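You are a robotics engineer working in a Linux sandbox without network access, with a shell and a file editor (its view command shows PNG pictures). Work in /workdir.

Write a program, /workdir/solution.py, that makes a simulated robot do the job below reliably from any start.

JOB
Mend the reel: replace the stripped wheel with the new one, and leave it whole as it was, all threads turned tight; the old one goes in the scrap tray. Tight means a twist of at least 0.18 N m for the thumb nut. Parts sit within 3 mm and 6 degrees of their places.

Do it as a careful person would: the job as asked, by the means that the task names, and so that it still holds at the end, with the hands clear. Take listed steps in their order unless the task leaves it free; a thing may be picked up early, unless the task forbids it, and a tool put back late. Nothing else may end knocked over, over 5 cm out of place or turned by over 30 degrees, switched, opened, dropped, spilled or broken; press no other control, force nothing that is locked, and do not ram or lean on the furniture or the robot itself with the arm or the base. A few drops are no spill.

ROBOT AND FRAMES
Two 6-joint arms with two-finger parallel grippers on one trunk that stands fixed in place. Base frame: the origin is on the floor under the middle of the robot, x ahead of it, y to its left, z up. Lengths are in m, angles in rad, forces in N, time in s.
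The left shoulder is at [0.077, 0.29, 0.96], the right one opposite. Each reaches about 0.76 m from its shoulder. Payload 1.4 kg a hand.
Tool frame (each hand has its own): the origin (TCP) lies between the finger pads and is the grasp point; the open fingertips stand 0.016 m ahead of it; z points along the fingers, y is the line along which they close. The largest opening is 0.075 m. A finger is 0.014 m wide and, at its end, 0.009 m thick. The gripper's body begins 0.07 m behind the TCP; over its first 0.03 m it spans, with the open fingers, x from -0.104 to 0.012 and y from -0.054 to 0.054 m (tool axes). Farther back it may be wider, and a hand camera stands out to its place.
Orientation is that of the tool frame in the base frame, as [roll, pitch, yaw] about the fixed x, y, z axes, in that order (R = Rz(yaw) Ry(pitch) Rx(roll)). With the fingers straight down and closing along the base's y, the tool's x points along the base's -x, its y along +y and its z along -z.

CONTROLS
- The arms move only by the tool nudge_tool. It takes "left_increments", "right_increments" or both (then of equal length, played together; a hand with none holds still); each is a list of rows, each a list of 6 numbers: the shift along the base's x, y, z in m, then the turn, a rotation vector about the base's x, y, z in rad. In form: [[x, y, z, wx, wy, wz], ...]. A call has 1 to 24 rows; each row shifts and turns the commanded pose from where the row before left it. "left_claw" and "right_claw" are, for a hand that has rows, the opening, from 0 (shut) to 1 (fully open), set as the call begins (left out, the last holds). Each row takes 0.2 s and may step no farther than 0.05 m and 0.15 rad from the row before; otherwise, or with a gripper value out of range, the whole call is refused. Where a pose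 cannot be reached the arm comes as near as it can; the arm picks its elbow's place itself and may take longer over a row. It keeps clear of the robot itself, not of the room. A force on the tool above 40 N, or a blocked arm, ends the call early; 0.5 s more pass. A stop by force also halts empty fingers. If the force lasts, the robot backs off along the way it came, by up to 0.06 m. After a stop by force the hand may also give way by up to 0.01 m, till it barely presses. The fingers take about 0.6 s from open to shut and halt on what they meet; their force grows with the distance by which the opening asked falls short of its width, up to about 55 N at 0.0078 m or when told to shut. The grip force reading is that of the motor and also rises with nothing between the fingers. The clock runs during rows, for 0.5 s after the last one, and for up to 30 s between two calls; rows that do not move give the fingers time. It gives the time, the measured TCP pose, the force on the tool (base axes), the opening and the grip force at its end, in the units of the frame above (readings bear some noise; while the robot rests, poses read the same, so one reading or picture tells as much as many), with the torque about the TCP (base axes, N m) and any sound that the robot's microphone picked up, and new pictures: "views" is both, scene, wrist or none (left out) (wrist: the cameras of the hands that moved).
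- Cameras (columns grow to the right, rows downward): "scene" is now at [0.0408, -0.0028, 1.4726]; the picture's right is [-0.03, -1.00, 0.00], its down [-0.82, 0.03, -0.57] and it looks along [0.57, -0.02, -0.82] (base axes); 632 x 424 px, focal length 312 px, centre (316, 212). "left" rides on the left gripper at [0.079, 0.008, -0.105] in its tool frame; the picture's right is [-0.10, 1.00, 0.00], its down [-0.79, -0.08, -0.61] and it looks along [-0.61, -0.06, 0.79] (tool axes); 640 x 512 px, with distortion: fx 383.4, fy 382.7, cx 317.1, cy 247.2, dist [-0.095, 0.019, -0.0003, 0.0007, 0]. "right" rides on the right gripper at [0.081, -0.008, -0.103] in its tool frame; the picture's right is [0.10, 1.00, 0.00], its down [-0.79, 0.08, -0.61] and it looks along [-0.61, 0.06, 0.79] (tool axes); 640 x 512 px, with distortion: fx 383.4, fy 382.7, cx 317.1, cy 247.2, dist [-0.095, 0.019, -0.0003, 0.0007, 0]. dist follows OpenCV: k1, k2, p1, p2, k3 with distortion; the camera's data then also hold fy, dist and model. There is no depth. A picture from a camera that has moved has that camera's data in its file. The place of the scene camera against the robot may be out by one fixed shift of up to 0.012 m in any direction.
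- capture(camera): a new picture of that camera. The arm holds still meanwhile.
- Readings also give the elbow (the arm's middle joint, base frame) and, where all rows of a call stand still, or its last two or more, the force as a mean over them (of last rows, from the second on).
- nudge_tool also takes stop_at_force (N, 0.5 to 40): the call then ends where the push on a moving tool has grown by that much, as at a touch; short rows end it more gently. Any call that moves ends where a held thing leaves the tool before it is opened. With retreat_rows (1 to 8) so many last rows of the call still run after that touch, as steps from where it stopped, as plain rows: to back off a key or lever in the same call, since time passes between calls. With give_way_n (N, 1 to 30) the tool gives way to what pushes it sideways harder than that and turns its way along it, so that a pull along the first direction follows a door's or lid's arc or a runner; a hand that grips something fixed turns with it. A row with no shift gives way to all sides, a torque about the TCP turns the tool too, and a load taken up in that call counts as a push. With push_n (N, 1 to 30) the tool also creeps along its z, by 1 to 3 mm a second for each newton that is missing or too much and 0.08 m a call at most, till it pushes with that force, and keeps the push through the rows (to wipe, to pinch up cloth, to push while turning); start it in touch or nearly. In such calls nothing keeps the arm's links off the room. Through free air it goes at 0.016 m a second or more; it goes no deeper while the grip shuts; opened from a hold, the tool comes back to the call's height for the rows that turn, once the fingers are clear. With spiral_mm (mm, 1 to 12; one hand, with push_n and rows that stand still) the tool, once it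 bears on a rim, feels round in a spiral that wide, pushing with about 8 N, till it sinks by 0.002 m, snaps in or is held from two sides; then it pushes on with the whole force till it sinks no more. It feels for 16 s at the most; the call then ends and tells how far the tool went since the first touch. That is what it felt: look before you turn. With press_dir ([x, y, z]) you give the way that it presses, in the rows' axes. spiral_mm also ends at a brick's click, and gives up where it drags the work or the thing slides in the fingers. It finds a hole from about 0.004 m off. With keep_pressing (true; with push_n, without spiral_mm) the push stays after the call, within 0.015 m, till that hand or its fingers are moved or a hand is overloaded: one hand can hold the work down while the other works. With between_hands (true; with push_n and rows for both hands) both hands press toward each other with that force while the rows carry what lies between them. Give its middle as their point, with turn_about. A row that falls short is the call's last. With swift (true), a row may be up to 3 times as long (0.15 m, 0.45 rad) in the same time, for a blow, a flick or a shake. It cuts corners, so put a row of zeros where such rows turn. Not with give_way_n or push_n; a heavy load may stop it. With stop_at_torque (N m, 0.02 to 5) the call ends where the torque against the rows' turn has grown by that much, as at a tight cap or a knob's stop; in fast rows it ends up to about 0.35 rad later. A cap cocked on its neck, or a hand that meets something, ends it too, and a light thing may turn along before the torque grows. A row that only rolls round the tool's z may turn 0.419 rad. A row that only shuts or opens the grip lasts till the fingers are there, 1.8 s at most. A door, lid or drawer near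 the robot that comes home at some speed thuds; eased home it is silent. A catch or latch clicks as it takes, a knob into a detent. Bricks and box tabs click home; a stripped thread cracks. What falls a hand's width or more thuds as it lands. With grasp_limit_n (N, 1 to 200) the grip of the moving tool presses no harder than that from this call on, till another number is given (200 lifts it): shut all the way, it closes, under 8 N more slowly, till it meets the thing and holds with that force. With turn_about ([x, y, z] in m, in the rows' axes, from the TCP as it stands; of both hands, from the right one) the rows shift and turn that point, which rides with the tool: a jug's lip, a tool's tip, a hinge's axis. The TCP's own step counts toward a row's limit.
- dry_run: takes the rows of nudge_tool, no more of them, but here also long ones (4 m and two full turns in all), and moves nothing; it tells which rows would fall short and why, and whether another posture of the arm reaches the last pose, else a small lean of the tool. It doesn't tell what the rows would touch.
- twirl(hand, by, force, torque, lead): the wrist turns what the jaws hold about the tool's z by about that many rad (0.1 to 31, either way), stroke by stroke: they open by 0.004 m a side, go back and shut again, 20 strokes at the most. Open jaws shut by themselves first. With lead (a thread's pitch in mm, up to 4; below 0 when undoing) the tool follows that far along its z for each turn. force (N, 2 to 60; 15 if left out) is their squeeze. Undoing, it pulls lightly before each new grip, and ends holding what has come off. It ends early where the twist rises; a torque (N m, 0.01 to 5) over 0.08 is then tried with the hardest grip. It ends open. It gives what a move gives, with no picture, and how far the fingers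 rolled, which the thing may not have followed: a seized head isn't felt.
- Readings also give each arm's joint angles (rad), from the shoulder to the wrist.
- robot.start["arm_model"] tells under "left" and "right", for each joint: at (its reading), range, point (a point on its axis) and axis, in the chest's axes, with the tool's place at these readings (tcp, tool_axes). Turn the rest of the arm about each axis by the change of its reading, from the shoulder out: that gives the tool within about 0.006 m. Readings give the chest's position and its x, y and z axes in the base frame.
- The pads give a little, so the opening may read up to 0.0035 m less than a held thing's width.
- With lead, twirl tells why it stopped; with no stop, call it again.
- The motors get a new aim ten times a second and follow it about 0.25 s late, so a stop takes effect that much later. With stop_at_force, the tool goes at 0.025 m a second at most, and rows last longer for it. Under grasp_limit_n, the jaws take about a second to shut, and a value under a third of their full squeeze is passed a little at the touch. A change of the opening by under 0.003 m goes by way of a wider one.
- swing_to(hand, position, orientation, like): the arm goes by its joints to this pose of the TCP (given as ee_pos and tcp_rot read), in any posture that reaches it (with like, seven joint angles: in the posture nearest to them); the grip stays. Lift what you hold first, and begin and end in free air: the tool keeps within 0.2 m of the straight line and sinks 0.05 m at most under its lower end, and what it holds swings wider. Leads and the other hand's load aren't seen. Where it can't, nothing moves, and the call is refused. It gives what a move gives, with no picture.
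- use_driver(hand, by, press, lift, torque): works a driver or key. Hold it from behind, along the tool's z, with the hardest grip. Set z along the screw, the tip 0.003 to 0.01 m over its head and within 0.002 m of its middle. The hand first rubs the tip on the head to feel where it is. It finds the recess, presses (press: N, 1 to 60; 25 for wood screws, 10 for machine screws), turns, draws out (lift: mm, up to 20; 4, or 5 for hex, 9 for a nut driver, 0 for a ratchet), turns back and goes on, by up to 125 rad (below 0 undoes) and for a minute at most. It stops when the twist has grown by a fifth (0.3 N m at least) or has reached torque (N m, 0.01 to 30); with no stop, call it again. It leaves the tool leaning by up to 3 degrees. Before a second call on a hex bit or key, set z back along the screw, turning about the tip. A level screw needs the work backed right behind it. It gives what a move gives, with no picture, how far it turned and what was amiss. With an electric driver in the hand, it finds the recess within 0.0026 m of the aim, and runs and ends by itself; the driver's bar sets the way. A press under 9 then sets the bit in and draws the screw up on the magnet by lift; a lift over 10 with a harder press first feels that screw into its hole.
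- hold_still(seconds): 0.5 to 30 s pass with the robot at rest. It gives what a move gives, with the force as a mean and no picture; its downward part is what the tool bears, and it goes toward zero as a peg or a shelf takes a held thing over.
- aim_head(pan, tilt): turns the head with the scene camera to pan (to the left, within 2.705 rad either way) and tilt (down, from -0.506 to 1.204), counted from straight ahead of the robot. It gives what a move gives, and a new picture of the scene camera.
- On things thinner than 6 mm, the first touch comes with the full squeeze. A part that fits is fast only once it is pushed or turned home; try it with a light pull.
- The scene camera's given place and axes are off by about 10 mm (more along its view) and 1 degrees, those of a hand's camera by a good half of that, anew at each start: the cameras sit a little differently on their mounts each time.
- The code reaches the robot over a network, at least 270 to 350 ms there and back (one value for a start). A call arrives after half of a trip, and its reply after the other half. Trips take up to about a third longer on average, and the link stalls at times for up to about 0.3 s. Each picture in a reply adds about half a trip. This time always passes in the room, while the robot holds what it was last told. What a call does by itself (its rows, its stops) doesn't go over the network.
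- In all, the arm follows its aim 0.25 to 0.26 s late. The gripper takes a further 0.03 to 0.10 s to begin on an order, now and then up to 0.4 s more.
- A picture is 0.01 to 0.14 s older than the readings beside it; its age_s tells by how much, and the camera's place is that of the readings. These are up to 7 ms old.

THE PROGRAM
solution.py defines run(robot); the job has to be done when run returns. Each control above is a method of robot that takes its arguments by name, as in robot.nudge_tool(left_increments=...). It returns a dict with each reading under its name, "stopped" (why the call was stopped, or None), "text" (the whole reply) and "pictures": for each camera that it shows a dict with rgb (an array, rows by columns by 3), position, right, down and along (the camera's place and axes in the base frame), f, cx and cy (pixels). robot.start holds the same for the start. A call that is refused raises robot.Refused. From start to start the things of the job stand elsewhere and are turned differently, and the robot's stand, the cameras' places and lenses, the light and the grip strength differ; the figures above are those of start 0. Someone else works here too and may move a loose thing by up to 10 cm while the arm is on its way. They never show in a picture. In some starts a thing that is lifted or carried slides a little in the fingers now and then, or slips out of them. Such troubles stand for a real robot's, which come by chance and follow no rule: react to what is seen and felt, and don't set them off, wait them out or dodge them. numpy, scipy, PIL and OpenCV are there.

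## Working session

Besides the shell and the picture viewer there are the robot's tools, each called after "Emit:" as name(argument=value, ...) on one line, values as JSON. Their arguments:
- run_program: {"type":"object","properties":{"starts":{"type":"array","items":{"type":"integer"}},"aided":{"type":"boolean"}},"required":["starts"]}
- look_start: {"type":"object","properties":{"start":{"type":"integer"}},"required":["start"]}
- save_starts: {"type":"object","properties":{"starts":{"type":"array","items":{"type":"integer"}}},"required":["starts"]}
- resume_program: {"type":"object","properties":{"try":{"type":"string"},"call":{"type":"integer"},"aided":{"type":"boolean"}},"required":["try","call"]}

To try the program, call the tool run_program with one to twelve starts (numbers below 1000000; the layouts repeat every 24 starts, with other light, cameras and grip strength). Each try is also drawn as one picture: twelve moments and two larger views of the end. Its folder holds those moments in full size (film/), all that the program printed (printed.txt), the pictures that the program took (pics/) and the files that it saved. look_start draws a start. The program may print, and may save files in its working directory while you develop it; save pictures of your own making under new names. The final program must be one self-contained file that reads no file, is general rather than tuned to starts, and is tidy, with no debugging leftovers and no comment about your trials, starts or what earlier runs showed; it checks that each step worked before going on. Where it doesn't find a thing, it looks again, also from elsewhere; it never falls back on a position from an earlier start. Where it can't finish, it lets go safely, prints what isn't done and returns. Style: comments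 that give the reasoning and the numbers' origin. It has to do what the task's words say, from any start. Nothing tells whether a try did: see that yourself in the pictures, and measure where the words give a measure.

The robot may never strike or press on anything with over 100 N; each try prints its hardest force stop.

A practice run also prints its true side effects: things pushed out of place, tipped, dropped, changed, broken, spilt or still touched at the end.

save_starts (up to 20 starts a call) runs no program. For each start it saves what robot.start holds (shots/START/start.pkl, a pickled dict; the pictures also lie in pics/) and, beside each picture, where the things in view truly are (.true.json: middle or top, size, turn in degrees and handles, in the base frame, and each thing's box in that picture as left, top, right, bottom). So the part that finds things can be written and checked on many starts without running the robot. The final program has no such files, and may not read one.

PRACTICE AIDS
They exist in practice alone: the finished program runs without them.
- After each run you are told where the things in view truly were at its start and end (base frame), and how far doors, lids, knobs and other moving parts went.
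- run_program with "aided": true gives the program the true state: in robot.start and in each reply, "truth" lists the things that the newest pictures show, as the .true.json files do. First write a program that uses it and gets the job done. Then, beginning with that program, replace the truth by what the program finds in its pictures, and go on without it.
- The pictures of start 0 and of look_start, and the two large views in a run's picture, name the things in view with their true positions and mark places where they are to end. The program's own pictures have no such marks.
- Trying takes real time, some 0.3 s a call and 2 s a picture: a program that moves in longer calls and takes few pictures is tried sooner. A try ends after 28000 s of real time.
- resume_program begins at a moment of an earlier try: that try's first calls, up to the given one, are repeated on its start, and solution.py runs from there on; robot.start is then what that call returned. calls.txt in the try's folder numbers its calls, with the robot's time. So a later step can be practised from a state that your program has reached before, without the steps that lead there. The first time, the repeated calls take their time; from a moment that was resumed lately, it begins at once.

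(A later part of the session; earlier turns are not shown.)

```bash
cd /workdir; cat src/d_arm.py
```

```text
# ------------------------------------------------------------------------------ one arm

class Trouble(Exception):
    """A step did not go as it should; the message says what was seen."""


class Misreading:
    """How far the tool truly is from where the motors read it, learnt from pictures of the plate.

    A Gaussian process: zero errors, sag and backlash of the joints and a shift of the whole scene hold
    everywhere, and a smaller share only in like postures. lash tells where in its backlash each joint
    stands, from -1 to 1.
    """

    ZERO = np.array([0.6, 0.8, 0.8, 2.0, 2.0, 2.5]) * DEG
    SAG = np.array([0, 1.2, 1.2, 2.0, 0, 0]) * DEG  # per metre of lever
    LOCAL = np.array([0.06, 0.07, 0.09, 0.18, 0.18, 0.2]) * DEG
    BACKLASH = np.array([2.5, 0.5, 0.5, 0.5, 1.5, 1.5]) * 1e-3  # the arm's weight takes it up in three joints

    def __init__(self, chain):
        self.chain, self.fixes = chain, []
        self.kernel, self.weights, self.backlash = None, None, np.zeros(6)

    def features(self, joints, lash):
        tool, points, _ = self.chain.forward(joints)
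        jacobian = self.chain.jacobian(joints)[1]
        levers = np.linalg.norm((tool[:3, 3] - points)[:, :2], axis=1)
        scene = np.c_[12 * MM * np.eye(6)[:, :3], np.r_[np.cross(UP, tool[:3, 3] - [0.45, 0, 0]), UP] * DEG]
        seat = np.kron(np.diag([1 * MM, 0.4 * DEG]), tool[:3, :3])
        return (np.c_[jacobian * self.BACKLASH * lash, jacobian * self.ZERO, jacobian * self.SAG * levers,
                      scene, seat], jacobian, joints)

    def likeness(self, one, other):
        near = np.exp(-0.5 * (((one[2] - other[2]) / [0.4, 0.3, 0.3, 0.4, 0.4, 0.9]) ** 2).sum())
        return one[0] @ other[0].T + (one[1] * near * self.LOCAL ** 2) @ other[1].T

    def learn(self, joints, lash, error, covariance):
        # Of the fixes from much the same posture only the latest stay, so that the list is short.
        alike = [fix for fix in self.fixes if np.abs(fix[0][2] - joints).max() < 0.05]
        kept = [fix for fix in self.fixes if not any(fix is old for old in alike[:-3])]
        self.fixes = kept[-30:] + [(self.features(joints, lash), error, covariance)]
        self.kernel = np.block([[self.likeness(one[0], other[0]) + (one[2] if one is other else 0)
                                 for other in self.fixes] for one in self.fixes])
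        self.weights = np.linalg.solve(self.kernel, np.concatenate([fix[1] for fix in self.fixes]))
        shares = self.weights @ np.concatenate([fix[0][0][:, :6] for fix in self.fixes])
        self.backlash = self.BACKLASH * shares.clip(0, 2)

    def expected(self, joints, lash):
        if not self.fixes:
            return np.zeros(6)
        here = self.features(joints, lash)
        return np.hstack([self.likeness(here, fix[0]) for fix in self.fixes]) @ self.weights

    def doubt(self, joints, lash):
        here = self.features(joints, lash)
        if not self.fixes:
            return self.likeness(here, here)
        cross = np.hstack([self.likeness(here, fix[0]) for fix in self.fixes])
        return self.likeness(here, here) - cross @ np.linalg.solve(self.kernel, cross.T)


class Friction:
    """How far the command has to lead each joint, tracked by a Kalman filter.

    A joint moves only once its command leads it by some play, which is its friction over its stiffness.
    The filter's other six states are the error in our count of the command, which sags and drifts.
    """

    SCATTER = np.r_[[0.6 * MM] * 3, [2.5e-3] * 3]  # of the tool, from one like move to the next
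    SAG = 8e-3  # a centimetre at the tool comes to about this in the joints

    def __init__(self):
        self.play = np.array([2.5, 12, 7.5, 3.7, 3.7, 4]) * 1e-3  # typical, in rad
        self.covariance = np.diag(np.r_[[self.SAG] * 6, 0.4 * self.play] ** 2)

    def lose_count(self):
        self.covariance[:6, :6] += np.eye(6) * self.SAG ** 2

    def drift(self, way, jacobian):
        shift, angle = np.linalg.norm(way[:3]), np.linalg.norm(way[3:])
        sigma = np.linalg.pinv(jacobian) * np.repeat([0.3 * MM + 0.003 * shift, 5e-4 + 0.001 * angle], 3)
        # Friction grows with the load on a joint, so the play changes with the posture.
        self.covariance += block_diag(sigma @ sigma.T, np.diag((self.play * (0.02 + min(shift, 0.1))) ** 2))

    def learn(self, ways, lead, jacobian):
        """Takes in the lead of the joints that ran; gives by how much the command was miscounted."""
        used = ways != 0
        scatter = np.linalg.pinv(jacobian) * self.SCATTER
        noise = (scatter @ scatter.T + 1e-6 * np.eye(6))[np.ix_(used, used)]
        slopes = np.c_[np.eye(6), np.diag(ways)][used]
        gain = self.covariance @ slopes.T @ np.linalg.inv(slopes @ self.covariance @ slopes.T + noise)
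        change = gain @ (lead - ways * self.play)[used]
        self.play = np.maximum(self.play + change[6:], 5e-4)
        self.covariance = self.covariance - gain @ slopes @ self.covariance
        return change[:6]


def line(start, goal, step, least=2):
    """Poses on the straight way to a goal, a row apart. The last rows slow down."""
    way = gap(goal, start)
    count = int(max(np.ceil(np.linalg.norm(way[:3]) / step), np.ceil(np.linalg.norm(way[3:]) / 0.1), least))
    return [moved(start, share * way) for share in eased(count)]


def eased(count):
    return np.r_[np.arange(1, count), count - 0.35, count] / count


class Arm:
    """Moves the true tool, not the read one, and makes up for the friction in the joints.

    Every path is worked out in the joints, and each joint is given its lead in the way that it runs.
    """

    LASH = 2.5e-3  # half of the backlash of the first joint, the only one where it counts for much
    STILL = np.array([0.7, 0.7, 0.8, 1.5, 1.5, 2.5]) * 1e-3  # a joint is not stirred for less: 0.3 mm at the tool

    def __init__(self, robot, side):
        self.robot, self.side = robot, side
        self.chain = Chain(robot.start, side)
        self.shoulder = self.chain.points[0]
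        self.misreading, self.friction = Misreading(self.chain), Friction()
        self.lash, self.part, self.handle = np.zeros(6), None, None
        self.joints, self.seat, self.opening, self.twist, self.tool = None, None, FULL_OPENING, 0.0, None
        self.note(robot.start)
        self.aim = self.chain.tool_at(self.joints)

    def note(self, reply):
        """Takes in the readings. The tool's pose has more digits than the angles and sharpens them."""
        joints = np.array(reply[self.side + "_joint angles"])[self.chain.used]
        tool, jacobian = self.chain.jacobian(joints)
        read = pose(Rotation.from_euler("xyz", reply[self.side + "_tcp_rot"]).as_matrix(), reply[self.side + "_ee_pos"])
        weights = 1 / np.r_[[1e-4] * 3, [6e-4] * 3]
        joints = joints + np.linalg.lstsq(np.r_[jacobian * weights[:, None], np.eye(6) / 7e-4],
                                          np.r_[gap(read, tool) * weights, np.zeros(6)], rcond=None)[0]
        if self.joints is not None:
            self.lash = (self.lash - (joints - self.joints) / self.LASH).clip(-1, 1)
        self.joints = joints
        self.opening, self.twist = reply[self.side + "_width"], reply[self.side + "_ft_torque"][2]
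        self.tool = self.true_tool(joints)

    def true_tool(self, joints):
        return moved(self.chain.tool_at(joints), self.misreading.expected(joints, self.lash))

    @property
    def pinch(self):
        return carry(self.tool, PINCH)

    @property
    def doubt(self):
        return self.misreading.doubt(self.joints, self.lash)

    def correct(self, true_tool, covariance):
        self.misreading.learn(self.joints, self.lash, gap(true_tool, self.chain.tool_at(self.joints)), covariance)
        self.tool = self.true_tool(self.joints)

    def joints_for(self, goal, joints, rounds=2):
        for _ in range(rounds):
            error = self.misreading.expected(joints, self.lash)
            joints = self.chain.solve(moved(goal, -error), joints)
            if joints is None:
                break
        return joints

    def posture(self, goal):
        """The joints for a pose, worked out from the middle of their ranges."""
        guess = np.array([bearing(goal[:3, 3] - self.shoulder), 0.6, 1.4, 0.6, np.pi / 2, 0])
        return self.joints_for(goal, self.chain.facing(guess, goal))

    def reaches(self, goal):
        """Whether a pose is within reach, with 12 mm and some angle in every joint to spare."""
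        return self.chain.slack(self.posture(shifted(goal, 12 * MM * unit(goal[:3, 3] - self.shoulder)))) > 0.07

    def way_to(self, goal, step):
        """Poses on the straight way to a goal or, where a joint would run out on that, on the joints' own."""
        poses, joints = line(self.tool, goal, step), self.joints
        for frame in poses:
            joints = self.joints_for(frame, joints)
            if self.chain.slack(joints) < 0.02:
                if not self.reaches(goal):
                    break
                change = self.posture(goal) - self.joints
                count = max(len(poses), int(np.abs(change).max() / 0.1))
                return [self.true_tool(self.joints + share * change) for share in eased(count)]
        return poses

    def send(self, rows, opening=None, **options):
        options[self.side + "_increments"] = [[float(value) for value in row] for row in rows]
        if opening is not None:
            options[self.side + "_claw"] = float(opening / FULL_OPENING)
        before = self.tool
        reply = self.robot.nudge_tool(**options)
        self.note(reply)
        self.friction.drift(gap(self.tool, before), self.chain.jacobian(self.joints)[1])
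        for row in rows:
            self.aim = moved(self.aim, row)
        if reply["stopped"]:  # the robot then takes the measured pose for its command
            self.aim = self.chain.tool_at(self.joints)
            self.friction.lose_count()
        if self.part and not self.holds():
            part, self.part = self.part, None
            raise Trouble(f"the {part.name} has slipped out of the fingers")
        return reply["stopped"]

    def rows_through(self, commands):
        aim, rows = self.aim, []
        for joints in commands:
            row = gap(self.chain.tool_at(joints), aim)
            parts = int(max(np.linalg.norm(row[:3]) / 0.048, np.linalg.norm(row[3:]) / 0.149)) + 1
            rows += [row / parts] * parts
            aim = moved(aim, row)
        return rows + [np.zeros(6)]

    def follow(self, poses, free=True, **options):
        """Runs through poses; gives why the robot stopped on the way, if it did.

        Only a move in free air tells about the friction: in touch with something, a lead is a force.
        """
        joints = anchor = turned_at = self.joints
        ways, commands = np.zeros(6), []
        for goal in poses:
            joints = self.joints_for(goal, joints)
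            if self.chain.slack(joints) < 0:
                raise Trouble(f"the {self.side} arm cannot reach {goal[:3, 3].round(3)}")
            change = joints - anchor
            turns = (np.abs(change) > self.STILL) & (ways * change <= 0)
            ways, turned_at = np.where(turns, np.sign(change), ways), np.where(turns, anchor, turned_at)
            anchor = np.where(ways * change > 0, joints, anchor)
            take_up = np.abs(ways) * (ways + self.lash) * self.misreading.backlash
            commands.append(anchor + take_up + ways * self.friction.play)
        rows = self.rows_through(commands)
        for first in range(0, len(rows), 24):
            stopped = self.send(rows[first:first + 24], **options)
            if stopped:
                return stopped
        ran = ways * (self.joints - turned_at)
        self.lash = np.where(ran > 2 * self.LASH, -ways, self.lash)
        self.tool = self.true_tool(self.joints)
        if free:
            telling = np.maximum(ran, ways * (anchor + take_up - turned_at)) > 1.2e-3
            miscount = self.friction.learn(ways * telling, commands[-1] - self.joints,
                                           self.chain.jacobian(self.joints)[1])
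            self.aim = self.chain.tool_at(commands[-1] - miscount)
        return None

    def run(self, poses, **options):
        stopped = self.follow(poses, **options)
        if stopped:
            raise Trouble(f"the {self.side} arm was stopped: {stopped}")

    def go(self, goal, step=20 * MM):
        self.run(line(self.tool, goal, step))

    def miss(self, goal):
        """How far the pinch is from where it is at goal. Height counts half, a degree as half a mm."""
        return max(np.linalg.norm((carry(goal, PINCH) - self.pinch) * [1, 1, 0.5]),
                   np.linalg.norm(gap(goal, self.tool)[3:]) * 0.5 * MM / DEG)

    def settle(self, goal, within=0.8 * MM, tries=4):
        for _ in range(tries):
            if self.miss(goal) < within:
                break
            self.go(goal, 6 * MM)

    def lower(self, goal, step=4 * MM, beyond=2.5 * MM):
        """Feels its way straight down to a pose and a little beyond; gives the height left above it.

        The arm gives by about 1.5 mm for each newton, so a step that is held up presses gently.
        """
        height, stalls = self.tool[2, 3] - goal[2, 3], 0
        for _ in range(40):
            if height < -beyond or stalls == 2:
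                break
            stride = 5.5 * MM if stalls else np.clip(height, 3.5 * MM, step)
            self.run(line(self.tool, shifted(goal, (height - stride) * UP), 3 * MM), free=False)
            sunk, height = height - (self.tool[2, 3] - goal[2, 3]), self.tool[2, 3] - goal[2, 3]
            stalls = stalls + 1 if sunk < 0.3 * stride else 0
        return height

    def rise(self, height, step=8 * MM, free=True):
        """Goes straight up in steps, each of which takes back what the one before strayed."""
        start = self.tool
        for share in np.linspace(0, 1, int(np.ceil(height / step)) + 1)[1:]:
            self.run(line(self.tool, shifted(start, share * height * UP), 4 * MM), free=free)

    def open(self, opening):
        self.send([np.zeros(6)] * 3, opening)

    def squeeze(self, force):
        self.send([np.zeros(6)] * 4, 0.0, grasp_limit_n=force)

    def grasp(self, part, handle, force):
        self.handle = handle
        self.squeeze(force)
        self.part = part if self.holds() else None
        return self.part is part

    def release(self, opening):
        """First takes the command back to where the joints are, so that the hand does not jump."""
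        self.part = None
        self.send(self.rows_through([self.joints])[:-1])
        self.open(opening)

    def holds(self):
        """The pads give, so a held part reads up to 3.5 mm under its width."""
        return self.handle[1] - 5 * MM < self.opening < self.handle[2] + 2.5 * MM

    def look(self):
        view = View(self.robot.capture(camera=self.side)["pictures"][self.side], self.tool @ self.seat)
        hide_gripper(view, self.tool, self.side, self.opening)
        return view
```

```bash
cd /workdir; cat ex/dev.py; cat lg.py
```

```text
# ======================= development wrapper (not part of the solution)
import pickle, traceback, functools, time as _time, os
np.set_printoptions(precision=2, suppress=True, linewidth=220)
_LOG, _STATE = [], {'n': 0, 'clock': 0, 'truth': {}}
import builtins as _b
_OUT = []
def _say(*a):
    if not _OUT: _OUT.append(open('log.txt', 'w'))
    _b.print(f"[{_STATE['n']:4d} {_STATE['clock']:6.1f}]", *a, file=_OUT[0], flush=True)
def print(*a): _say('PRINT', *a); _b.print(f"[{_STATE['n']}]", *a, flush=True)
class _Proxy:
    def __init__(s, r): s._r = r; s.start = r.start; s.Refused = r.Refused
    def __getattr__(s, name):
        f = getattr(s._r, name)
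        def call(**k):
            r = f(**k); _STATE['n'] += 1; _STATE['clock'] = r.get('clock', _STATE['clock'])
            for t in r.get('truth') or []:
                if 'centre' in t: _STATE['truth'][t['name']] = t
            if r.get('pictures'): _STATE['pic'] = list(r['pictures'].values())[0]; _STATE['picn'] = _STATE['n']; _PICS[_STATE['n']] = _pack(_STATE['pic'])
            _LOG.append((name, k, {a: b for a, b in r.items() if a != 'pictures'}))
            extra = [l for l in r['text'].split('\n') if l and not l.startswith(('left_', 'right_', 'chest', 'head', 'clock')) and 'joints allow' not in l]
            if r.get('stopped') or (extra and name == 'nudge_tool'): _say('  !!', name, r.get('stopped'), [e for e in extra if e != r.get('stopped')])
            return r
        return call
_PICS, _FITS, _FIX, _MOVES = {}, [], [], []
def _pack(p): return {**p, 'rgb': cv2.imencode('.png', np.asarray(p['rgb']))[1]}
def _truth(name):
    t = _STATE['truth'].get({'lid': 'reel lid', 'case': 'reel case'}.get(name, name))
    return '' if t is None else f"T{np.array(t['centre'])*1000} y{t['yaw']:.0f} t{t['tilt']}"
_find = Part.find
def _pfind(self, view, guess, covariance, others=(), pivot=None, starts=None):
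    f = _find(self, view, guess, covariance, others, pivot, starts); j = _STATE['job'].jig
    if _STATE.get('quiet'): return f
    rel = (f.frame[:3, 3] - j[:3, 3]) * 1000
    _say(f"    fit {self.name:14s} {'ok ' if f.sure else 'NO '} n{f.count} sh{f.share:.2f} st{f.strain:.1f} at{rel} tilt{f.frame[:2,2]/DEG} d{(f.frame[:3,3]-guess[:3,3])*1000}", 'WIDE' if starts else '', _truth(self.name))
    _FITS.append(dict(pic=_STATE['picn'], name=self.name, cam=view.frame, hidden=np.packbits(view.hidden), guess=guess, cov=covariance, others=[(p.name, q.copy()) for p, q in others], pivot=pivot, starts=starts, frame=f.frame.copy(), found=f.found, agrees=f.agrees, sure=f.sure, truth=dict(_STATE['truth']), jig=j))
    return f
Part.find = _pfind
_round = Part.fits_round
def _pround(self, view, place, known=()):
    _STATE['quiet'] = True; r = _round(self, view, place); _STATE['quiet'] = False; j = _STATE['job'].jig
    _say(f"    round {self.name}", [f"n{f.count} sh{f.share:.2f} t{tilt_of(f.frame)/DEG:.0f} {(self.middle_of(f.frame)-j[:3,3])*1000}" for f in r[:1] + [f for f in r if f.frame[:3,2] @ r[0].frame[:3,2] < 0.9][:1]], _truth(self.name))
    _FITS.append(dict(pic=_STATE['picn'], name='lost', part=self.name, cam=view.frame, hidden=np.packbits(view.hidden), place=place, known=known, frame=r[0].frame if r else None, truth=dict(_STATE['truth']), jig=j))
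    return r
Part.fits_round = _pround
_through = Part.through
def _pthrough(self, views, fit):
    _STATE['quiet'] = True; f, s = _through(self, views, fit); _STATE['quiet'] = False; j = _STATE['job'].jig
    _say(f"    through {self.name} {np.round(s)} t{tilt_of(f.frame)/DEG:.0f} az{bearing(f.frame[:3,2])/DEG:.0f} {(self.middle_of(f.frame)-j[:3,3])*1000}", _truth(self.name))
    return f, s
Part.through = _pthrough
_plate = find_plate
def find_plate(view, guess, covariance, pivot, others):
    f = _plate(view, guess, covariance, pivot, others); d = f.frame @ inverse(guess)
    _say(f"    plate {'ok ' if f.sure else 'NO '} n{f.count} sh{f.share:.2f} st{f.strain:.1f} d{(carry(d,pivot)-pivot)*1000} r{turn_of(d[:3,:3])/DEG} prior{np.sqrt(np.diag(covariance))[:3]*1000} sd{np.sqrt(np.diag(f.covariance))[:3]*1000}")
    _FITS.append(dict(pic=_STATE['picn'], name='plate', cam=view.frame, hidden=np.packbits(view.hidden), guess=guess, cov=covariance, others=[(p.name, q.copy()) for p, q in others], pivot=pivot, frame=f.frame, found=f.found, agrees=f.agrees, sure=f.sure))
    return f
_slab = Slab.find
def _sfind(self, view, guess, covariance, *a, **k):
    f = _slab(self, view, guess, covariance, *a, **k)
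    if self is TRAY:
        _say(f"    tray n{f.count} sh{f.share:.2f} d{(f.frame[:3,3]-guess[:3,3])*1000}")
        _FITS.append(dict(pic=_STATE['picn'], name='tray', cam=view.frame, hidden=np.packbits(view.hidden), guess=guess, cov=covariance, frame=f.frame, found=f.found, agrees=f.agrees, sure=f.share > 0.6))
    return f
Slab.find = _sfind
_learn = Misreading.learn
def _mlearn(self, *a): _FIX.append((self.chain.points[0][1], *a)); _learn(self, *a)
Misreading.learn = _mlearn
_follow = Arm.follow
def _afollow(self, poses, **k):
    q0, t0 = self.joints, self.tool; r = _follow(self, poses, **k); g = gap(self.tool, poses[-1])
    _MOVES.append((self.side, q0, self.aim, self.lash, self.joints_for(poses[-1], self.joints), self.joints, np.r_[self.misreading.backlash, self.friction.play], len(poses), k, _STATE['n']))
    _say(f"      mv {self.side[0]} {len(poses):2d} by{gap(poses[-1],t0)[:3]*1000} err{g[:3]*1000} {g[3:]/DEG} w{self.opening*1000:.1f} tw{self.twist:.2f}", '' if k.get('free', True) else 'contact')
    return r
Arm.follow = _afollow
def _brief(x):
    if isinstance(x, Part): return x.name
    if isinstance(x, Arm): return x.side
    if isinstance(x, (float, np.floating)): return f'{x:.3f}'
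    if isinstance(x, np.ndarray): return str(np.round((x[:3, 3] if x.ndim == 2 else x) * 1000))
    if isinstance(x, (tuple, list)): return '(' + ', '.join(map(_brief, x)) + ')'
    return x if isinstance(x, str) else type(x).__name__ if x is not None and not isinstance(x, (int, bool)) else str(x)
def _trace(cls, name):
    f = getattr(cls, name)
    @functools.wraps(f)
    def g(self, *a, **k):
        _say(name, *map(_brief, a)); r = f(self, *a, **k)
        if r is not None: _say(' ', name, '->', _brief(r))
        return r
    setattr(cls, name, g)
for _n in list(vars(Job)):
    if callable(vars(Job)[_n]) and not _n.startswith(('_', 'see_', 'above', 'others', 'yaw_at', 'grips', 'swing_round', 'stand_clear', 'travel', 'pose_in', 'place', 'let_go', 'fits', 'height_of', 'nearest', 'errand', 'follow_on', 'close_on', 'next_step', 'attempt', 'odd_setting', 'make_way', 'lies_in', 'likely', 'odd_grips')) and _n != 'look': _trace(Job, _n)
_trace(Arm, 'lower')
_back = Job.back_off
def _jback(self):
    _say('TRUTH', {k: (np.round(np.array(t['centre'])*1000).tolist(), t['tilt']) for k, t in _STATE['truth'].items()})
    for a in self.arms:
        if a.pinch[2] < 0.93: self.robot.capture(camera=a.side)
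    _say('TRUTH', {k: (np.round(np.array(t['centre'])*1000).tolist(), t['tilt']) for k, t in _STATE['truth'].items()})
    _back(self)
Job.back_off = _jback
_init = Job.__init__
def _jinit(self, robot): _STATE['job'] = self; _init(self, robot)
Job.__init__ = _jinit
_run = run
def run(robot):
    t = _time.time()
    try: _run(_Proxy(robot))
    except BaseException: print('CRASH', traceback.format_exc()[-500:])
    finally:
        j = _STATE.get('job'); _say('END real', round(_time.time() - t), 'cpu', round(_time.process_time()), [np.r_[a.misreading.backlash, a.friction.play] * 1000 for a in j.arms])
        pickle.dump(dict(start={k: v for k, v in robot.start.items() if k != 'pictures'}, log=_LOG, pics=_PICS, fits=_FITS, fixes=_FIX, moves=_MOVES, seats=[a.seat for a in j.arms]), open('log.pkl', 'wb'))
from dv import *
class Log:
    def __init__(s, run):
        d = glob.glob(f'runs/{run}*')[0]
        s.__dict__.update(pickle.load(open(d + '/log.pkl', 'rb')))
    def view(s, n, cam=None, hidden=None):
        p = dict(s.pics[n]); p['rgb'] = cv2.imdecode(p['rgb'], -1)
        v = View(p, cam)
        if hidden is not None: v.hidden = np.unpackbits(hidden)[:v.hidden.size].reshape(v.hidden.shape)
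        return v
    def at(s, n, name=None): return [f for f in s.fits if f['pic'] == n and (name is None or f['name'] == name)]
    def fview(s, f): return s.view(f['pic'], f['cam'], f['hidden'])
    def show(self, f, **k):
        class F: found = f['found']; agrees = f['agrees']
        k.setdefault('at', f['frame'][:3, 3]); im = draw(self.fview(f), [F], **k)
        cv2.putText(im, f"{f['pic']} {f['name']} {'ok' if f['sure'] else 'NO'}", (3, 14), 0, 0.5, (0, 255, 255), 1)
        return im
PARTS = {p.name: p for p in (OLD_WHEEL, NEW_WHEEL, LID, NUT, CASE)}
```

```bash
cd /workdir; awk -F'[][ ]+' '$2>=232 && $2<=268' runs/028_start1010/log.txt | cut -c1-190
```

```text
[ 232  725.7]       mv r  3 by[-1.05 -1.43 -7.47] err[-0.65 -0.    0.95] [ 0.04 -0.03  0.03] w40.1 tw-0.04 
[ 234  730.0]       mv r  5 by[ 0.  0. 12.] err[-0.59 -0.17 -7.54] [-0.18  0.46  0.01] w22.8 tw0.03 
[ 235  730.0]     plate ok  n25 sh0.83 st0.7 d[-0.1   0.33  0.94] r[ 0.14 -0.07  0.08] prior[1.66 1.71 1.74] sd[0.85 1.07 0.87]
[ 235  730.0]     fit new wheel      ok  n63 sh0.70 st0.4 at[121.37 -87.82   3.17] tilt[-0.33 -0.19] d[-0.19 -0.07 -0.02]  T[611. -60. 756.] y-141 t1
[ 236  733.7]       mv r  9 by[ 0.  0. 28.] err[ 0.95  0.48 -1.13] [ 0.05 -0.08  0.  ] w22.8 tw0.00 
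[ 236  733.7] set_on_post 0.669
[ 237  738.3]       mv r 17 by[-120.86   85.95   57.  ] err[-2.06 -1.77 -1.51] [-0.33  0.38 -0.14] w22.8 tw0.01 
[ 237  738.3] line_up 0.656 [0. 0. 0.] 0.001
[ 238  738.3]     plate ok  n50 sh0.88 st0.8 d[ 0.88  0.87 -0.44] r[ 0.01 -0.08 -0.28] prior[2.28 2.14 2.21] sd[0.56 0.56 0.23]
[ 238  738.3]     fit new wheel      ok  n69 sh0.77 st1.0 at[-2.74 -2.96 85.61] tilt[1.23 0.49] d[-0.36 -0.14 -0.25]  T[488.  27. 838.] y-127 t1
[ 238  738.3]     fit case           ok  n64 sh0.83 st0.7 at[ 0.82 -0.05  0.03] tilt[-0.01 -0.  ] d[0.2  0.3  0.03]  T[501.  30. 785.] y-90 t0
[ 239  740.9]       mv r  3 by[ 2.99  2.76 -2.73] err[-0.2  -0.28 -1.61] [-0.14  0.26  0.26] w22.8 tw0.09 
[ 240  742.6]       mv r  3 by[ 0.2   0.28 -2.39] err[-0.62  0.95 -0.39] [-0.09 -0.06 -0.08] w22.8 tw0.07 
[ 241  744.3]       mv r  3 by[ 0.62 -0.95  0.39] err[-0.36  0.3  -0.32] [-0.02  0.05 -0.06] w22.8 tw-0.03 
[ 242  744.3]     plate ok  n47 sh0.85 st0.9 d[0.21 0.48 1.22] r[ 0.03 -0.23 -0.1 ] prior[1.6  1.64 1.63] sd[0.49 0.55 0.21]
[ 242  744.3]     fit new wheel      ok  n69 sh0.77 st1.1 at[-0.12 -0.16 77.54] tilt[0.27 0.14] d[-0.51 -0.18 -0.22]  T[491.  30. 830.] y-128 t1
[ 242  744.3]     fit case           ok  n65 sh0.92 st0.9 at[ 0.91 -0.    0.05] tilt[-0.01 -0.01] d[0.09 0.05 0.05]  T[501.  30. 785.] y-90 t0
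[ 242  744.3] lower [483.  35. 773.] 0.008
[ 243  747.1]       mv r  4 by[ 0.91  0.1  -8.  ] err[-0.65 -0.08 -1.96] [-0.14  0.21 -0.08] w22.8 tw-0.02 contact
[ 244  749.0]       mv r  4 by[ 0.65  0.08 -8.  ] err[-0.1   0.33 -0.13] [-0.14  0.19 -0.04] w22.8 tw-0.05 contact
[ 245  750.9]       mv r  4 by[ 0.1  -0.33 -8.  ] err[0.21 0.57 6.61] [-0.05  0.06 -0.02] w22.8 tw-0.04 contact
[ 246  752.6]       mv r  3 by[-0.21 -0.57 -5.5 ] err[0.13 0.51 5.4 ] [-0.06  0.07 -0.02] w22.8 tw-0.02 contact
[ 246  752.6]   lower -> 0.040
[ 246  752.6] PRINT The new wheel is held up 40 mm above its seat; lining it up again.
[ 247  754.3]       mv r  3 by[0.   0.   7.68] err[-1.02 -0.74 -1.82] [-0.17  0.24 -0.03] w22.8 tw0.00 
[ 248  756.2]       mv r  4 by[1.02 0.74 9.5 ] err[1.38 1.11 2.09] [ 0.12 -0.14 -0.02] w22.8 tw0.04 
[ 249  757.8]       mv r  3 by[-1.38 -1.11  5.58] err[ 0.57  0.49 -0.55] [ 0.08 -0.1  -0.01] w22.8 tw0.07 
[ 249  757.8] touch_off 0.656
[ 249  757.8] line_up 0.656 [-3.  4.  0.] 0.002
[ 250  757.8]     plate ok  n46 sh0.85 st0.6 d[-0.79 -0.21 -0.19] r[-0.07 -0.05 -0.08] prior[1.55 1.56 1.53] sd[0.55 0.56 0.21]
[ 250  757.8]     fit new wheel      ok  n65 sh0.73 st1.2 at[ 2.25  1.16 80.63] tilt[-0.06 -0.09] d[-0.24 -0.26 -0.28]  T[493.  31. 833.] y-128 t0
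[ 250  757.8]     fit case           ok  n66 sh0.88 st0.8 at[1.59 0.33 0.04] tilt[-0.01 -0.  ] d[0.69 0.34 0.04]  T[503.  30. 785.] y-90 t0
[ 251  760.4]       mv r  3 by[-3.68  3.17  2.38] err[ 1.07 -0.22  0.23] [ 0.09 -0.18  0.26] w22.8 tw0.05 
[ 252  762.1]       mv r  3 by[-1.07  0.22 -4.23] err[-0.35  0.95  1.02] [ 0.08 -0.27  0.09] w22.8 tw0.02 
[ 253  762.1]     plate ok  n46 sh0.85 st0.4 d[-0.41  0.45 -0.29] r[-0.01 -0.02 -0.  ] prior[1.54 1.55 1.51] sd[0.51 0.57 0.23]
[ 253  762.1]     fit new wheel      ok  n70 sh0.78 st1.1 at[-1.57  5.24 80.19] tilt[-0.33 -0.09] d[-0.35 -0.13 -0.26]  T[489.  35. 833.] y-128 t1
[ 253  762.1]     fit case           ok  n65 sh0.87 st0.4 at[1.65 0.46 0.02] tilt[ 0.   -0.01] d[0.06 0.12 0.02]  T[503.  30. 785.] y-90 t0
[ 253  762.1] lower [481.  39. 831.]
[ 254  764.7]       mv r  3 by[ 0.31 -0.77 -4.  ] err[-0.37  0.94 -0.67] [-0.09  0.01  0.03] w22.8 tw0.01 contact
[ 255  766.4]       mv r  3 by[ 0.37 -0.94 -3.5 ] err[0.82 1.64 2.97] [ 0.19 -0.21  0.07] w22.8 tw-0.05 contact
[ 256  768.1]       mv r  3 by[-0.82 -1.64 -5.5 ] err[3.3  3.28 5.54] [ 0.74 -1.    0.01] w22.8 tw0.00 contact
[ 256  768.1]   lower -> -0.001
[ 257  769.8]       mv r  3 by[0.   0.   5.37] err[-0.68 -0.36  2.25] [-0.05  0.11  0.02] w22.8 tw-0.04 
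[ 257  769.8] line_up 0.656 [0. 0. 0.] 0.001
[ 258  769.8]     plate ok  n44 sh0.85 st0.3 d[-0.1   0.12  0.12] r[-0.07 -0.1  -0.05] prior[1.53 1.54 1.51] sd[0.54 0.58 0.23]
[ 258  769.8]     fit new wheel      ok  n65 sh0.73 st1.2 at[ 1.63  7.36 82.69] tilt[-0.87 -0.28] d[-0.28 -0.41 -0.26]  T[492.  38. 835.] y-128 t1
[ 258  769.8]     fit case           ok  n74 sh0.85 st0.9 at[1.97 0.43 0.05] tilt[-0.02  0.  ] d[ 0.32 -0.03  0.05]  T[503.  30. 785.] y-90 t0
[ 259  772.3]       mv r  3 by[ 1.51 -6.2  -0.11] err[-0.08  0.9  -1.94] [-0.37  0.04 -0.07] w22.8 tw-0.05 
[ 260  774.0]       mv r  3 by[ 0.08 -0.9  -2.06] err[ 0.26 -0.42  0.68] [-0.1  -0.15 -0.19] w22.8 tw-0.07 
[ 261  774.0]     plate ok  n45 sh0.85 st0.5 d[0.05 0.37 0.31] r[-0.03  0.02 -0.18] prior[1.52 1.53 1.51] sd[0.52 0.56 0.2 ]
[ 261  774.0]     fit new wheel      ok  n65 sh0.72 st1.2 at[ 3.11  0.66 79.1 ] tilt[-0.07 -0.18] d[-0.25 -0.2  -0.27]  T[494.  31. 832.] y-128 t0
[ 261  774.0]     fit case           ok  n63 sh0.86 st1.0 at[2.1  0.65 0.06] tilt[-0.01 -0.01] d[0.13 0.22 0.06]  T[503.  30. 785.] y-90 t0
[ 261  774.0] lower [485.  36. 772.] 0.008
[ 262  776.8]       mv r  4 by[-0.17  0.66 -8.  ] err[1.83 1.15 4.8 ] [ 0.61 -0.65 -0.07] w22.8 tw0.03 contact
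[ 263  778.7]       mv r  4 by[-1.83 -1.15 -8.  ] err[2.7  2.03 7.93] [ 0.73 -0.92 -0.07] w22.8 tw0.06 contact
[ 264  780.6]       mv r  4 by[-2.7  -2.03 -5.5 ] err[3.07 2.35 5.53] [ 0.58 -0.7  -0.07] w22.8 tw0.03 contact
[ 264  780.6]   lower -> 0.058
[ 264  780.6] PRINT The new wheel is held up 58 mm above its seat; lining it up again.
[ 265  782.3]       mv r  3 by[0.   0.   4.58] err[-0.7  -0.33 -0.99] [-0.25  0.41 -0.01] w22.8 tw0.01 
[ 265  782.3] line_up 0.656 [-1. -0. -0.] 0.001
[ 266  782.3]     plate ok  n43 sh0.84 st0.5 d[-0.13  0.6   0.39] r[-0.01 -0.08 -0.01] prior[1.53 1.53 1.53] sd[0.56 0.57 0.19]
[ 266  782.3]     fit new wheel      ok  n62 sh0.69 st1.3 at[ 5.72  3.35 79.07] tilt[-0.43 -0.13] d[ 0.18  0.04 -0.35]  T[496.  33. 832.] y-128 t0
[ 266  782.3]     fit case           ok  n68 sh0.86 st0.9 at[1.79 0.7  0.05] tilt[-0.01 -0.  ] d[-0.32  0.06  0.05]  T[503.  30. 785.] y-90 t0
[ 267  784.9]       mv r  3 by[-3.5  -2.42  3.47] err[ 0.53 -0.36  0.33] [ 0.   -0.18 -0.09] w22.8 tw-0.04 
[ 268  786.5]       mv r  3 by[-0.53  0.36 -4.33] err[ 0.97 -0.24 -0.99] [ 0.01 -0.24 -0.1 ] w22.8 tw-0.03 
```

```bash
cd /workdir; awk -F'[][ ]+' '$2>=352 && $2<=404' runs/028_start1010/log.txt | cut -c1-190
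```

```text
[ 352  931.5]     plate ok  n52 sh0.84 st0.4 d[-0.26  0.08 -0.49] r[-0.   -0.06  0.1 ] prior[1.58 1.56 1.57] sd[0.93 0.66 0.85]
[ 352  931.5]     fit lid            ok  n116 sh0.81 st0.7 at[-75.19 138.19  -0.2 ] tilt[-0.08  0.01] d[-0.04 -0.13 -0.2 ]  T[416. 169. 751.] y-75 t0
[ 353  934.1]       mv l  3 by[-1.55  0.13 -7.22] err[0.52 0.28 0.76] [-0.01 -0.34 -0.03] w42.0 tw0.01 
[ 355  938.8]       mv l  5 by[ 0.  0. 12.] err[-1.33  0.25 -2.01] [-0.03  0.11 -0.09] w25.4 tw-0.01 
[ 356  938.8]     plate ok  n50 sh0.83 st0.4 d[-0.18 -0.21 -0.08] r[ 0.01 -0.17 -0.03] prior[1.56 1.54 1.55] sd[0.95 0.65 0.87]
[ 356  938.8]     fit lid            ok  n104 sh0.90 st0.3 at[-76.24 138.76   9.83] tilt[0.04 0.06] d[ 0.13 -0.03  0.04]  T[415. 170. 761.] y-75 t0
[ 357  942.6]       mv l  9 by[ 0.  0. 28.] err[-0.75  0.38 -0.44] [-0.01  0.19 -0.01] w25.4 tw0.02 
[ 357  942.6] set_on_post -0.547
[ 358  947.4]       mv l 17 by[  79.03 -138.24   49.11] err[-0.33  0.38 -5.06] [ 0.1   0.28 -0.38] w25.4 tw0.02 
[ 358  947.4] line_up -0.549 [ 0. -0.  0.] 0.001
[ 359  947.4]     plate ok  n55 sh0.87 st0.2 d[ 0.1  -0.03  0.09] r[-0.06  0.04 -0.02] prior[1.51 1.51 1.51] sd[0.54 0.56 0.21]
[ 359  947.4]     fit lid            ok  n102 sh0.89 st0.4 at[ 1.36  0.94 81.3 ] tilt[ 0.29 -0.21] d[ 0.14 -0.01 -0.09]  T[491.  31. 833.] y-88 t0
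[ 359  947.4]     fit case           ok  n33 sh0.94 st0.3 at[ 2.01 -0.11  0.01] tilt[ 0. -0.] d[ 0.17 -0.55  0.01]  T[503.  30. 785.] y-90 t0
[ 360  950.1]       mv l  3 by[ 0.51 -0.96 -2.31] err[ 0.56 -0.67  2.99] [-0.   -0.05 -0.1 ] w25.4 tw-0.02 
[ 361  951.8]       mv l  3 by[-0.56  0.67 -2.99] err[ 1.31 -1.16  2.93] [-0.12 -0.23 -0.12] w25.4 tw-0.02 
[ 362  953.5]       mv l  3 by[-1.31  1.16 -2.93] err[-0.04 -0.3  -0.68] [ 0.03  0.   -0.14] w25.4 tw0.04 
[ 363  953.5]     plate ok  n55 sh0.87 st0.5 d[ 0.28 -0.12  0.69] r[-0.06 -0.04 -0.03] prior[1.51 1.51 1.51] sd[0.5  0.54 0.2 ]
[ 363  953.5]     fit lid            ok  n104 sh0.90 st0.4 at[ 1.88 -0.33 78.16] tilt[ 0.03 -0.01] d[ 0.14 -0.02 -0.09]  T[492.  30. 829.] y-87 t0
[ 363  953.5]     fit case           ok  n36 sh1.00 st0.3 at[ 2.38 -0.27  0.01] tilt[ 0. -0.] d[ 0.36 -0.16  0.01]  T[503.  30. 785.] y-90 t0
[ 363  953.5] lower [487.  39. 796.] 0.008
[ 364  956.4]       mv l  4 by[ 0.47  0.06 -8.  ] err[ 0.31 -0.66  3.75] [-0.18 -0.19 -0.09] w25.4 tw0.02 contact
[ 365  958.4]       mv l  4 by[-0.31  0.66 -8.  ] err[ 1.06 -0.99  3.11] [-0.12 -0.09 -0.09] w25.4 tw0.03 contact
[ 366  960.3]       mv l  4 by[-1.06  0.99 -8.  ] err[ 0.78 -0.8   5.67] [-0.11 -0.07 -0.09] w25.4 tw0.02 contact
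[ 367  962.0]       mv l  3 by[-0.78  0.8  -5.5 ] err[-0.16  0.23  2.28] [-0.    0.09 -0.11] w25.4 tw0.01 contact
[ 368  963.9]       mv l  4 by[ 0.16 -0.23 -8.  ] err[ 0.96 -0.17  4.05] [-0.05 -0.14 -0.08] w25.4 tw0.01 contact
[ 369  965.9]       mv l  4 by[-0.96  0.17 -8.  ] err[ 1.09 -0.26  5.02] [-0.09 -0.19 -0.06] w25.4 tw0.02 contact
[ 370  967.8]       mv l  4 by[-1.09  0.26 -8.  ] err[ 0.75 -0.06  5.53] [-0.04 -0.11 -0.06] w25.4 tw0.02 contact
[ 371  969.7]       mv l  4 by[-0.75  0.06 -8.  ] err[ 0.47 -0.03  7.53] [-0.03 -0.02 -0.05] w25.4 tw0.02 contact
[ 372  971.4]       mv l  3 by[-0.47  0.03 -5.5 ] err[0.28 0.1  5.39] [-0.01  0.02 -0.06] w25.4 tw0.01 contact
[ 372  971.4]   lower -> 0.014
[ 372  971.4] PRINT The lid is held up 14 mm above its seat; lining it up again.
[ 373  973.1]       mv l  3 by[0.   0.   6.88] err[-1.37  0.72 -1.49] [ 0.25  0.46 -0.03] w25.4 tw0.01 
[ 374  975.0]       mv l  4 by[ 1.37 -0.72  8.37] err[ 1.3  -0.74  0.69] [ 0.03  0.13 -0.03] w25.4 tw0.03 
[ 375  976.7]       mv l  3 by[-1.3   0.74  6.19] err[-1.53  0.99 -5.72] [ 0.4   0.77 -0.02] w25.4 tw0.03 
[ 376  978.9]       mv l  5 by[ 1.53 -0.99 12.6 ] err[-0.78  0.79 -1.85] [0.2  0.48 0.06] w25.4 tw0.04 
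[ 376  978.9] touch_off -0.549
[ 376  978.9] line_up -0.549 [3. 4. 0.] 0.002
[ 377  978.9]     plate ok  n57 sh0.89 st0.4 d[0.34 0.   0.44] r[-0.04  0.06  0.03] prior[1.51 1.51 1.51] sd[0.51 0.54 0.2 ]
[ 377  978.9]     fit lid            ok  n104 sh0.90 st0.3 at[ 1.47  0.78 78.94] tilt[ 0.54 -0.27] d[ 0.12 -0.01 -0.09]  T[491.  31. 830.] y-87 t1
[ 377  978.9]     fit case           ok  n33 sh0.94 st0.4 at[1.76 0.18 0.  ] tilt[ 0. -0.] d[-0.62  0.45  0.  ]  T[502.  30. 785.] y-90 t0
[ 378  981.6]       mv l  3 by[2.64 3.8  4.03] err[ 0.5   1.11 -1.5 ] [0.23 0.2  0.07] w25.4 tw0.03 
[ 379  983.3]       mv l  3 by[-0.5  -1.11 -2.5 ] err[-0.47  0.69  1.23] [0.21 0.18 0.09] w25.4 tw-0.05 
[ 380  983.3]     plate ok  n57 sh0.88 st0.3 d[ 0.28 -0.1   0.12] r[ 0.03  0.05 -0.05] prior[1.51 1.51 1.51] sd[0.53 0.52 0.21]
[ 380  983.3]     fit lid            ok  n106 sh0.92 st0.4 at[ 3.76  5.26 80.12] tilt[ 0.18 -0.19] d[ 0.13 -0.01 -0.09]  T[494.  35. 832.] y-87 t0
[ 380  983.3]     fit case           ok  n33 sh0.92 st0.1 at[1.65 0.08 0.  ] tilt[-0. -0.] d[-0.11 -0.1   0.  ]  T[502.  30. 785.] y-90 t0
[ 380  983.3] lower [489.  44. 833.]
[ 381  986.0]       mv l  3 by[ 0.41 -0.82 -4.  ] err[0.45 0.3  1.1 ] [ 0.04 -0.07  0.11] w25.4 tw-0.03 contact
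[ 382  987.7]       mv l  3 by[-0.45 -0.3  -3.5 ] err[0.36 0.36 1.43] [ 0.03 -0.09  0.11] w25.4 tw-0.03 contact
[ 383  989.4]       mv l  3 by[-0.36 -0.36 -3.5 ] err[0.48 0.3  2.25] [-0.01 -0.15  0.13] w25.4 tw-0.01 contact
[ 384  991.1]       mv l  3 by[-0.48 -0.3  -3.5 ] err[0.69 0.08 2.92] [-0.07 -0.2   0.12] w25.4 tw-0.01 contact
[ 385  992.8]       mv l  3 by[-0.69 -0.08 -5.5 ] err[-0.06  0.49  2.73] [-0.01 -0.08  0.07] w25.4 tw0.00 contact
[ 386  994.5]       mv l  3 by[ 0.06 -0.49 -3.5 ] err[0.12 0.27 3.39] [-0.07 -0.13  0.09] w25.4 tw0.01 contact
[ 387  996.2]       mv l  3 by[-0.12 -0.27 -5.5 ] err[0.09 0.2  5.44] [-0.08 -0.12  0.08] w25.4 tw-0.02 contact
[ 387  996.2]   lower -> -0.006
[ 388  998.0]       mv l  3 by[0.   0.   5.49] err[-2.11  1.47 -2.07] [0.32 0.42 0.03] w25.4 tw-0.02 
[ 388  998.0] line_up -0.549 [ 0. -0.  0.] 0.001
[ 389  998.0]     plate ok  n57 sh0.88 st0.2 d[-0.01  0.16  0.17] r[0.04 0.03 0.03] prior[1.51 1.51 1.51] sd[0.48 0.48 0.21]
[ 389  998.0]     fit lid            ok  n109 sh0.95 st0.4 at[ 2.11  6.08 73.76] tilt[ 0.31 -0.25] d[ 0.12 -0.01 -0.09]  T[492.  36. 825.] y-87 t0
[ 389  998.0]     fit case           ok  n26 sh0.87 st0.1 at[1.61 0.26 0.  ] tilt[0. 0.] d[-0.04  0.18  0.  ]  T[502.  30. 785.] y-90 t0
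[ 390 1000.7]       mv l  3 by[ 3.36 -8.57  4.11] err[ 1.46 -1.97  4.82] [-0.68 -0.88  0.04] w25.4 tw-0.04 
[ 391 1002.4]       mv l  3 by[-1.46  1.97 -8.82] err[ 0.03 -0.25  0.14] [-0.11 -0.    0.11] w25.4 tw-0.02 
[ 392 1002.4]     plate ok  n53 sh0.87 st0.4 d[-0.01  0.36 -0.42] r[0.05 0.11 0.02] prior[1.52 1.52 1.51] sd[0.5  0.54 0.18]
[ 392 1002.4]     fit lid            ok  n107 sh0.93 st0.3 at[ 5.74 -3.12 74.25] tilt[-0.    0.12] d[ 0.11 -0.   -0.08]  T[496.  27. 826.] y-87 t0
[ 392 1002.4]     fit case           ok  n34 sh0.94 st0.1 at[1.46 0.39 0.  ] tilt[-0. -0.] d[-0.14  0.13  0.  ]  T[502.  30. 785.] y-90 t0
[ 392 1002.4] lower [490.  37. 791.] 0.008
[ 393 1005.4]       mv l  4 by[-0.26  0.58 -8.  ] err[ 0.87 -0.79  4.33] [-0.2  -0.19  0.23] w25.4 tw-0.07 contact
[ 394 1007.4]       mv l  4 by[-0.87  0.79 -8.  ] err[ 0.91 -0.77  7.42] [-0.24 -0.27 -0.11] w25.4 tw0.03 contact
[ 395 1009.1]       mv l  3 by[-0.91  0.77 -5.5 ] err[ 0.88 -0.78  5.55] [-0.24 -0.26 -0.08] w25.4 tw-0.01 contact
[ 395 1009.1]   lower -> 0.036
[ 395 1009.1] PRINT The lid is held up 36 mm above its seat; lining it up again.
[ 396 1010.8]       mv l  3 by[0.   0.   5.85] err[-0.4   0.26 -0.46] [0.06 0.12 0.06] w25.4 tw-0.02 
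[ 396 1010.8] line_up -0.549 [-1.  0. -0.] 0.001
[ 397 1010.8]     plate ok  n53 sh0.87 st0.2 d[ 0.22 -0.02 -0.05] r[0.03 0.02 0.07] prior[1.51 1.51 1.51] sd[0.5  0.54 0.18]
[ 397 1010.8]     fit lid            ok  n103 sh0.90 st0.4 at[ 5.98 -3.13 75.43] tilt[-0.17  0.21] d[ 0.13 -0.02 -0.1 ]  T[496.  27. 827.] y-87 t0
[ 397 1010.8]     fit case           ok  n33 sh0.92 st0.3 at[1.77 0.12 0.01] tilt[ 0. -0.] d[ 0.31 -0.27  0.01]  T[502.  30. 785.] y-90 t0
[ 398 1013.5]       mv l  3 by[-0.72  0.65 -1.54] err[0.51 0.45 0.13] [ 0.12 -0.14 -0.01] w25.4 tw0.02 
[ 399 1013.5]     plate ok  n53 sh0.87 st0.5 d[-0.01 -0.07 -0.65] r[ 0.04  0.07 -0.03] prior[1.51 1.51 1.51] sd[0.51 0.53 0.18]
[ 399 1013.5]     fit lid            ok  n102 sh0.89 st0.4 at[ 5.85 -1.92 74.24] tilt[-0.16 -0.13] d[ 0.13 -0.02 -0.08]  T[496.  28. 826.] y-87 t0
[ 399 1013.5]     fit case           ok  n34 sh0.97 st0.2 at[ 1.56  0.21 -0.01] tilt[0. 0.] d[-0.21  0.09 -0.01]  T[502.  30. 785.] y-90 t0
[ 399 1013.5] lower [490.  37. 791.] 0.008
[ 400 1016.2]       mv l  4 by[-0.8  -0.32 -8.  ] err[0.5  0.06 4.63] [ 0.04 -0.12 -0.05] w25.4 tw0.05 contact
[ 401 1018.1]       mv l  4 by[-0.5  -0.06 -8.  ] err[0.51 0.44 6.7 ] [ 0.06 -0.28 -0.01] w25.4 tw-0.04 contact
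[ 402 1019.8]       mv l  3 by[-0.51 -0.44 -5.5 ] err[0.42 0.18 5.75] [-0.03 -0.25 -0.03] w25.4 tw-0.02 contact
[ 402 1019.8]   lower -> 0.036
[ 402 1019.8] PRINT The lid is held up 36 mm above its seat; lining it up again.
[ 403 1021.5]       mv l  3 by[0.   0.   6.07] err[ 0.21 -0.22  3.98] [-0.07 -0.09 -0.01] w25.1 tw0.00 
[ 403 1021.5] line_up -0.549 [ 1. -0.  0.] 0.001
[ 404 1021.5]     plate ok  n53 sh0.87 st0.4 d[-0.06 -0.32 -0.  ] r[-0.07  0.1  -0.08] prior[1.51 1.51 1.51] sd[0.53 0.57 0.19]
[ 404 1021.5]     fit lid            ok  n104 sh0.90 st0.4 at[ 5.78 -2.25 79.84] tilt[-0.28  0.04] d[ 0.08  0.   -0.12]  T[496.  28. 831.] y-83 t0
[ 404 1021.5]     fit case           ok  n34 sh0.92 st0.2 at[ 1.57 -0.25  0.  ] tilt[-0. -0.] d[ 0.01 -0.46  0.  ]  T[503.  30. 785.] y-90 t0
```

```bash
cd /workdir; ls runs | cut -c1-3 | uniq -c | tail -15; for b in 020 021 022 023 024 025 026 027 028; do echo "== $b: $(ls -d runs/${b}_* | wc -l) runs"; for d in runs/${b}_*; do s=$(grep -h "held up" $d/log.txt 2>/dev/null | sed -E 's/.*The (.*) is held up ([0-9-]+).*/\1:\2/' | tr '\n' ' '); [ -n "$s" ] && echo "  ${d#runs/} $s"; done; done
```

```text
     12 014
      1 015
      1 016
      1 017
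      1 018
      4 019
      1 020
     12 021
      2 022
      1 023
     12 024
     12 025
     12 026
     12 027
     12 028
== 020: 1 runs
== 021: 12 runs
== 022: 2 runs
== 023: 1 runs
== 024: 12 runs
  024_start18 new wheel:58 
  024_start20 lid:2 lid:4 
  024_start9 thumb nut:6 
== 025: 12 runs
  025_start1013 thumb nut:5 thumb nut:5 thumb nut:5 thumb nut:5 
== 026: 12 runs
  026_start1012 thumb nut:5 
  026_start1013 thumb nut:8 thumb nut:8 thumb nut:8 thumb nut:8 thumb nut:8 
== 027: 12 runs
== 028: 12 runs
  028_start1010 new wheel:40 new wheel:58 new wheel:57 new wheel:41 new wheel:59 lid:14 lid:36 lid:36 lid:37 lid:37 lid:36 lid:5 lid:36 lid:36 lid:37 lid:3 lid:35 lid:36 lid:37 lid:37 lid:37 lid:37 lid:37 lid:36 lid:35 thumb nut:5 
```

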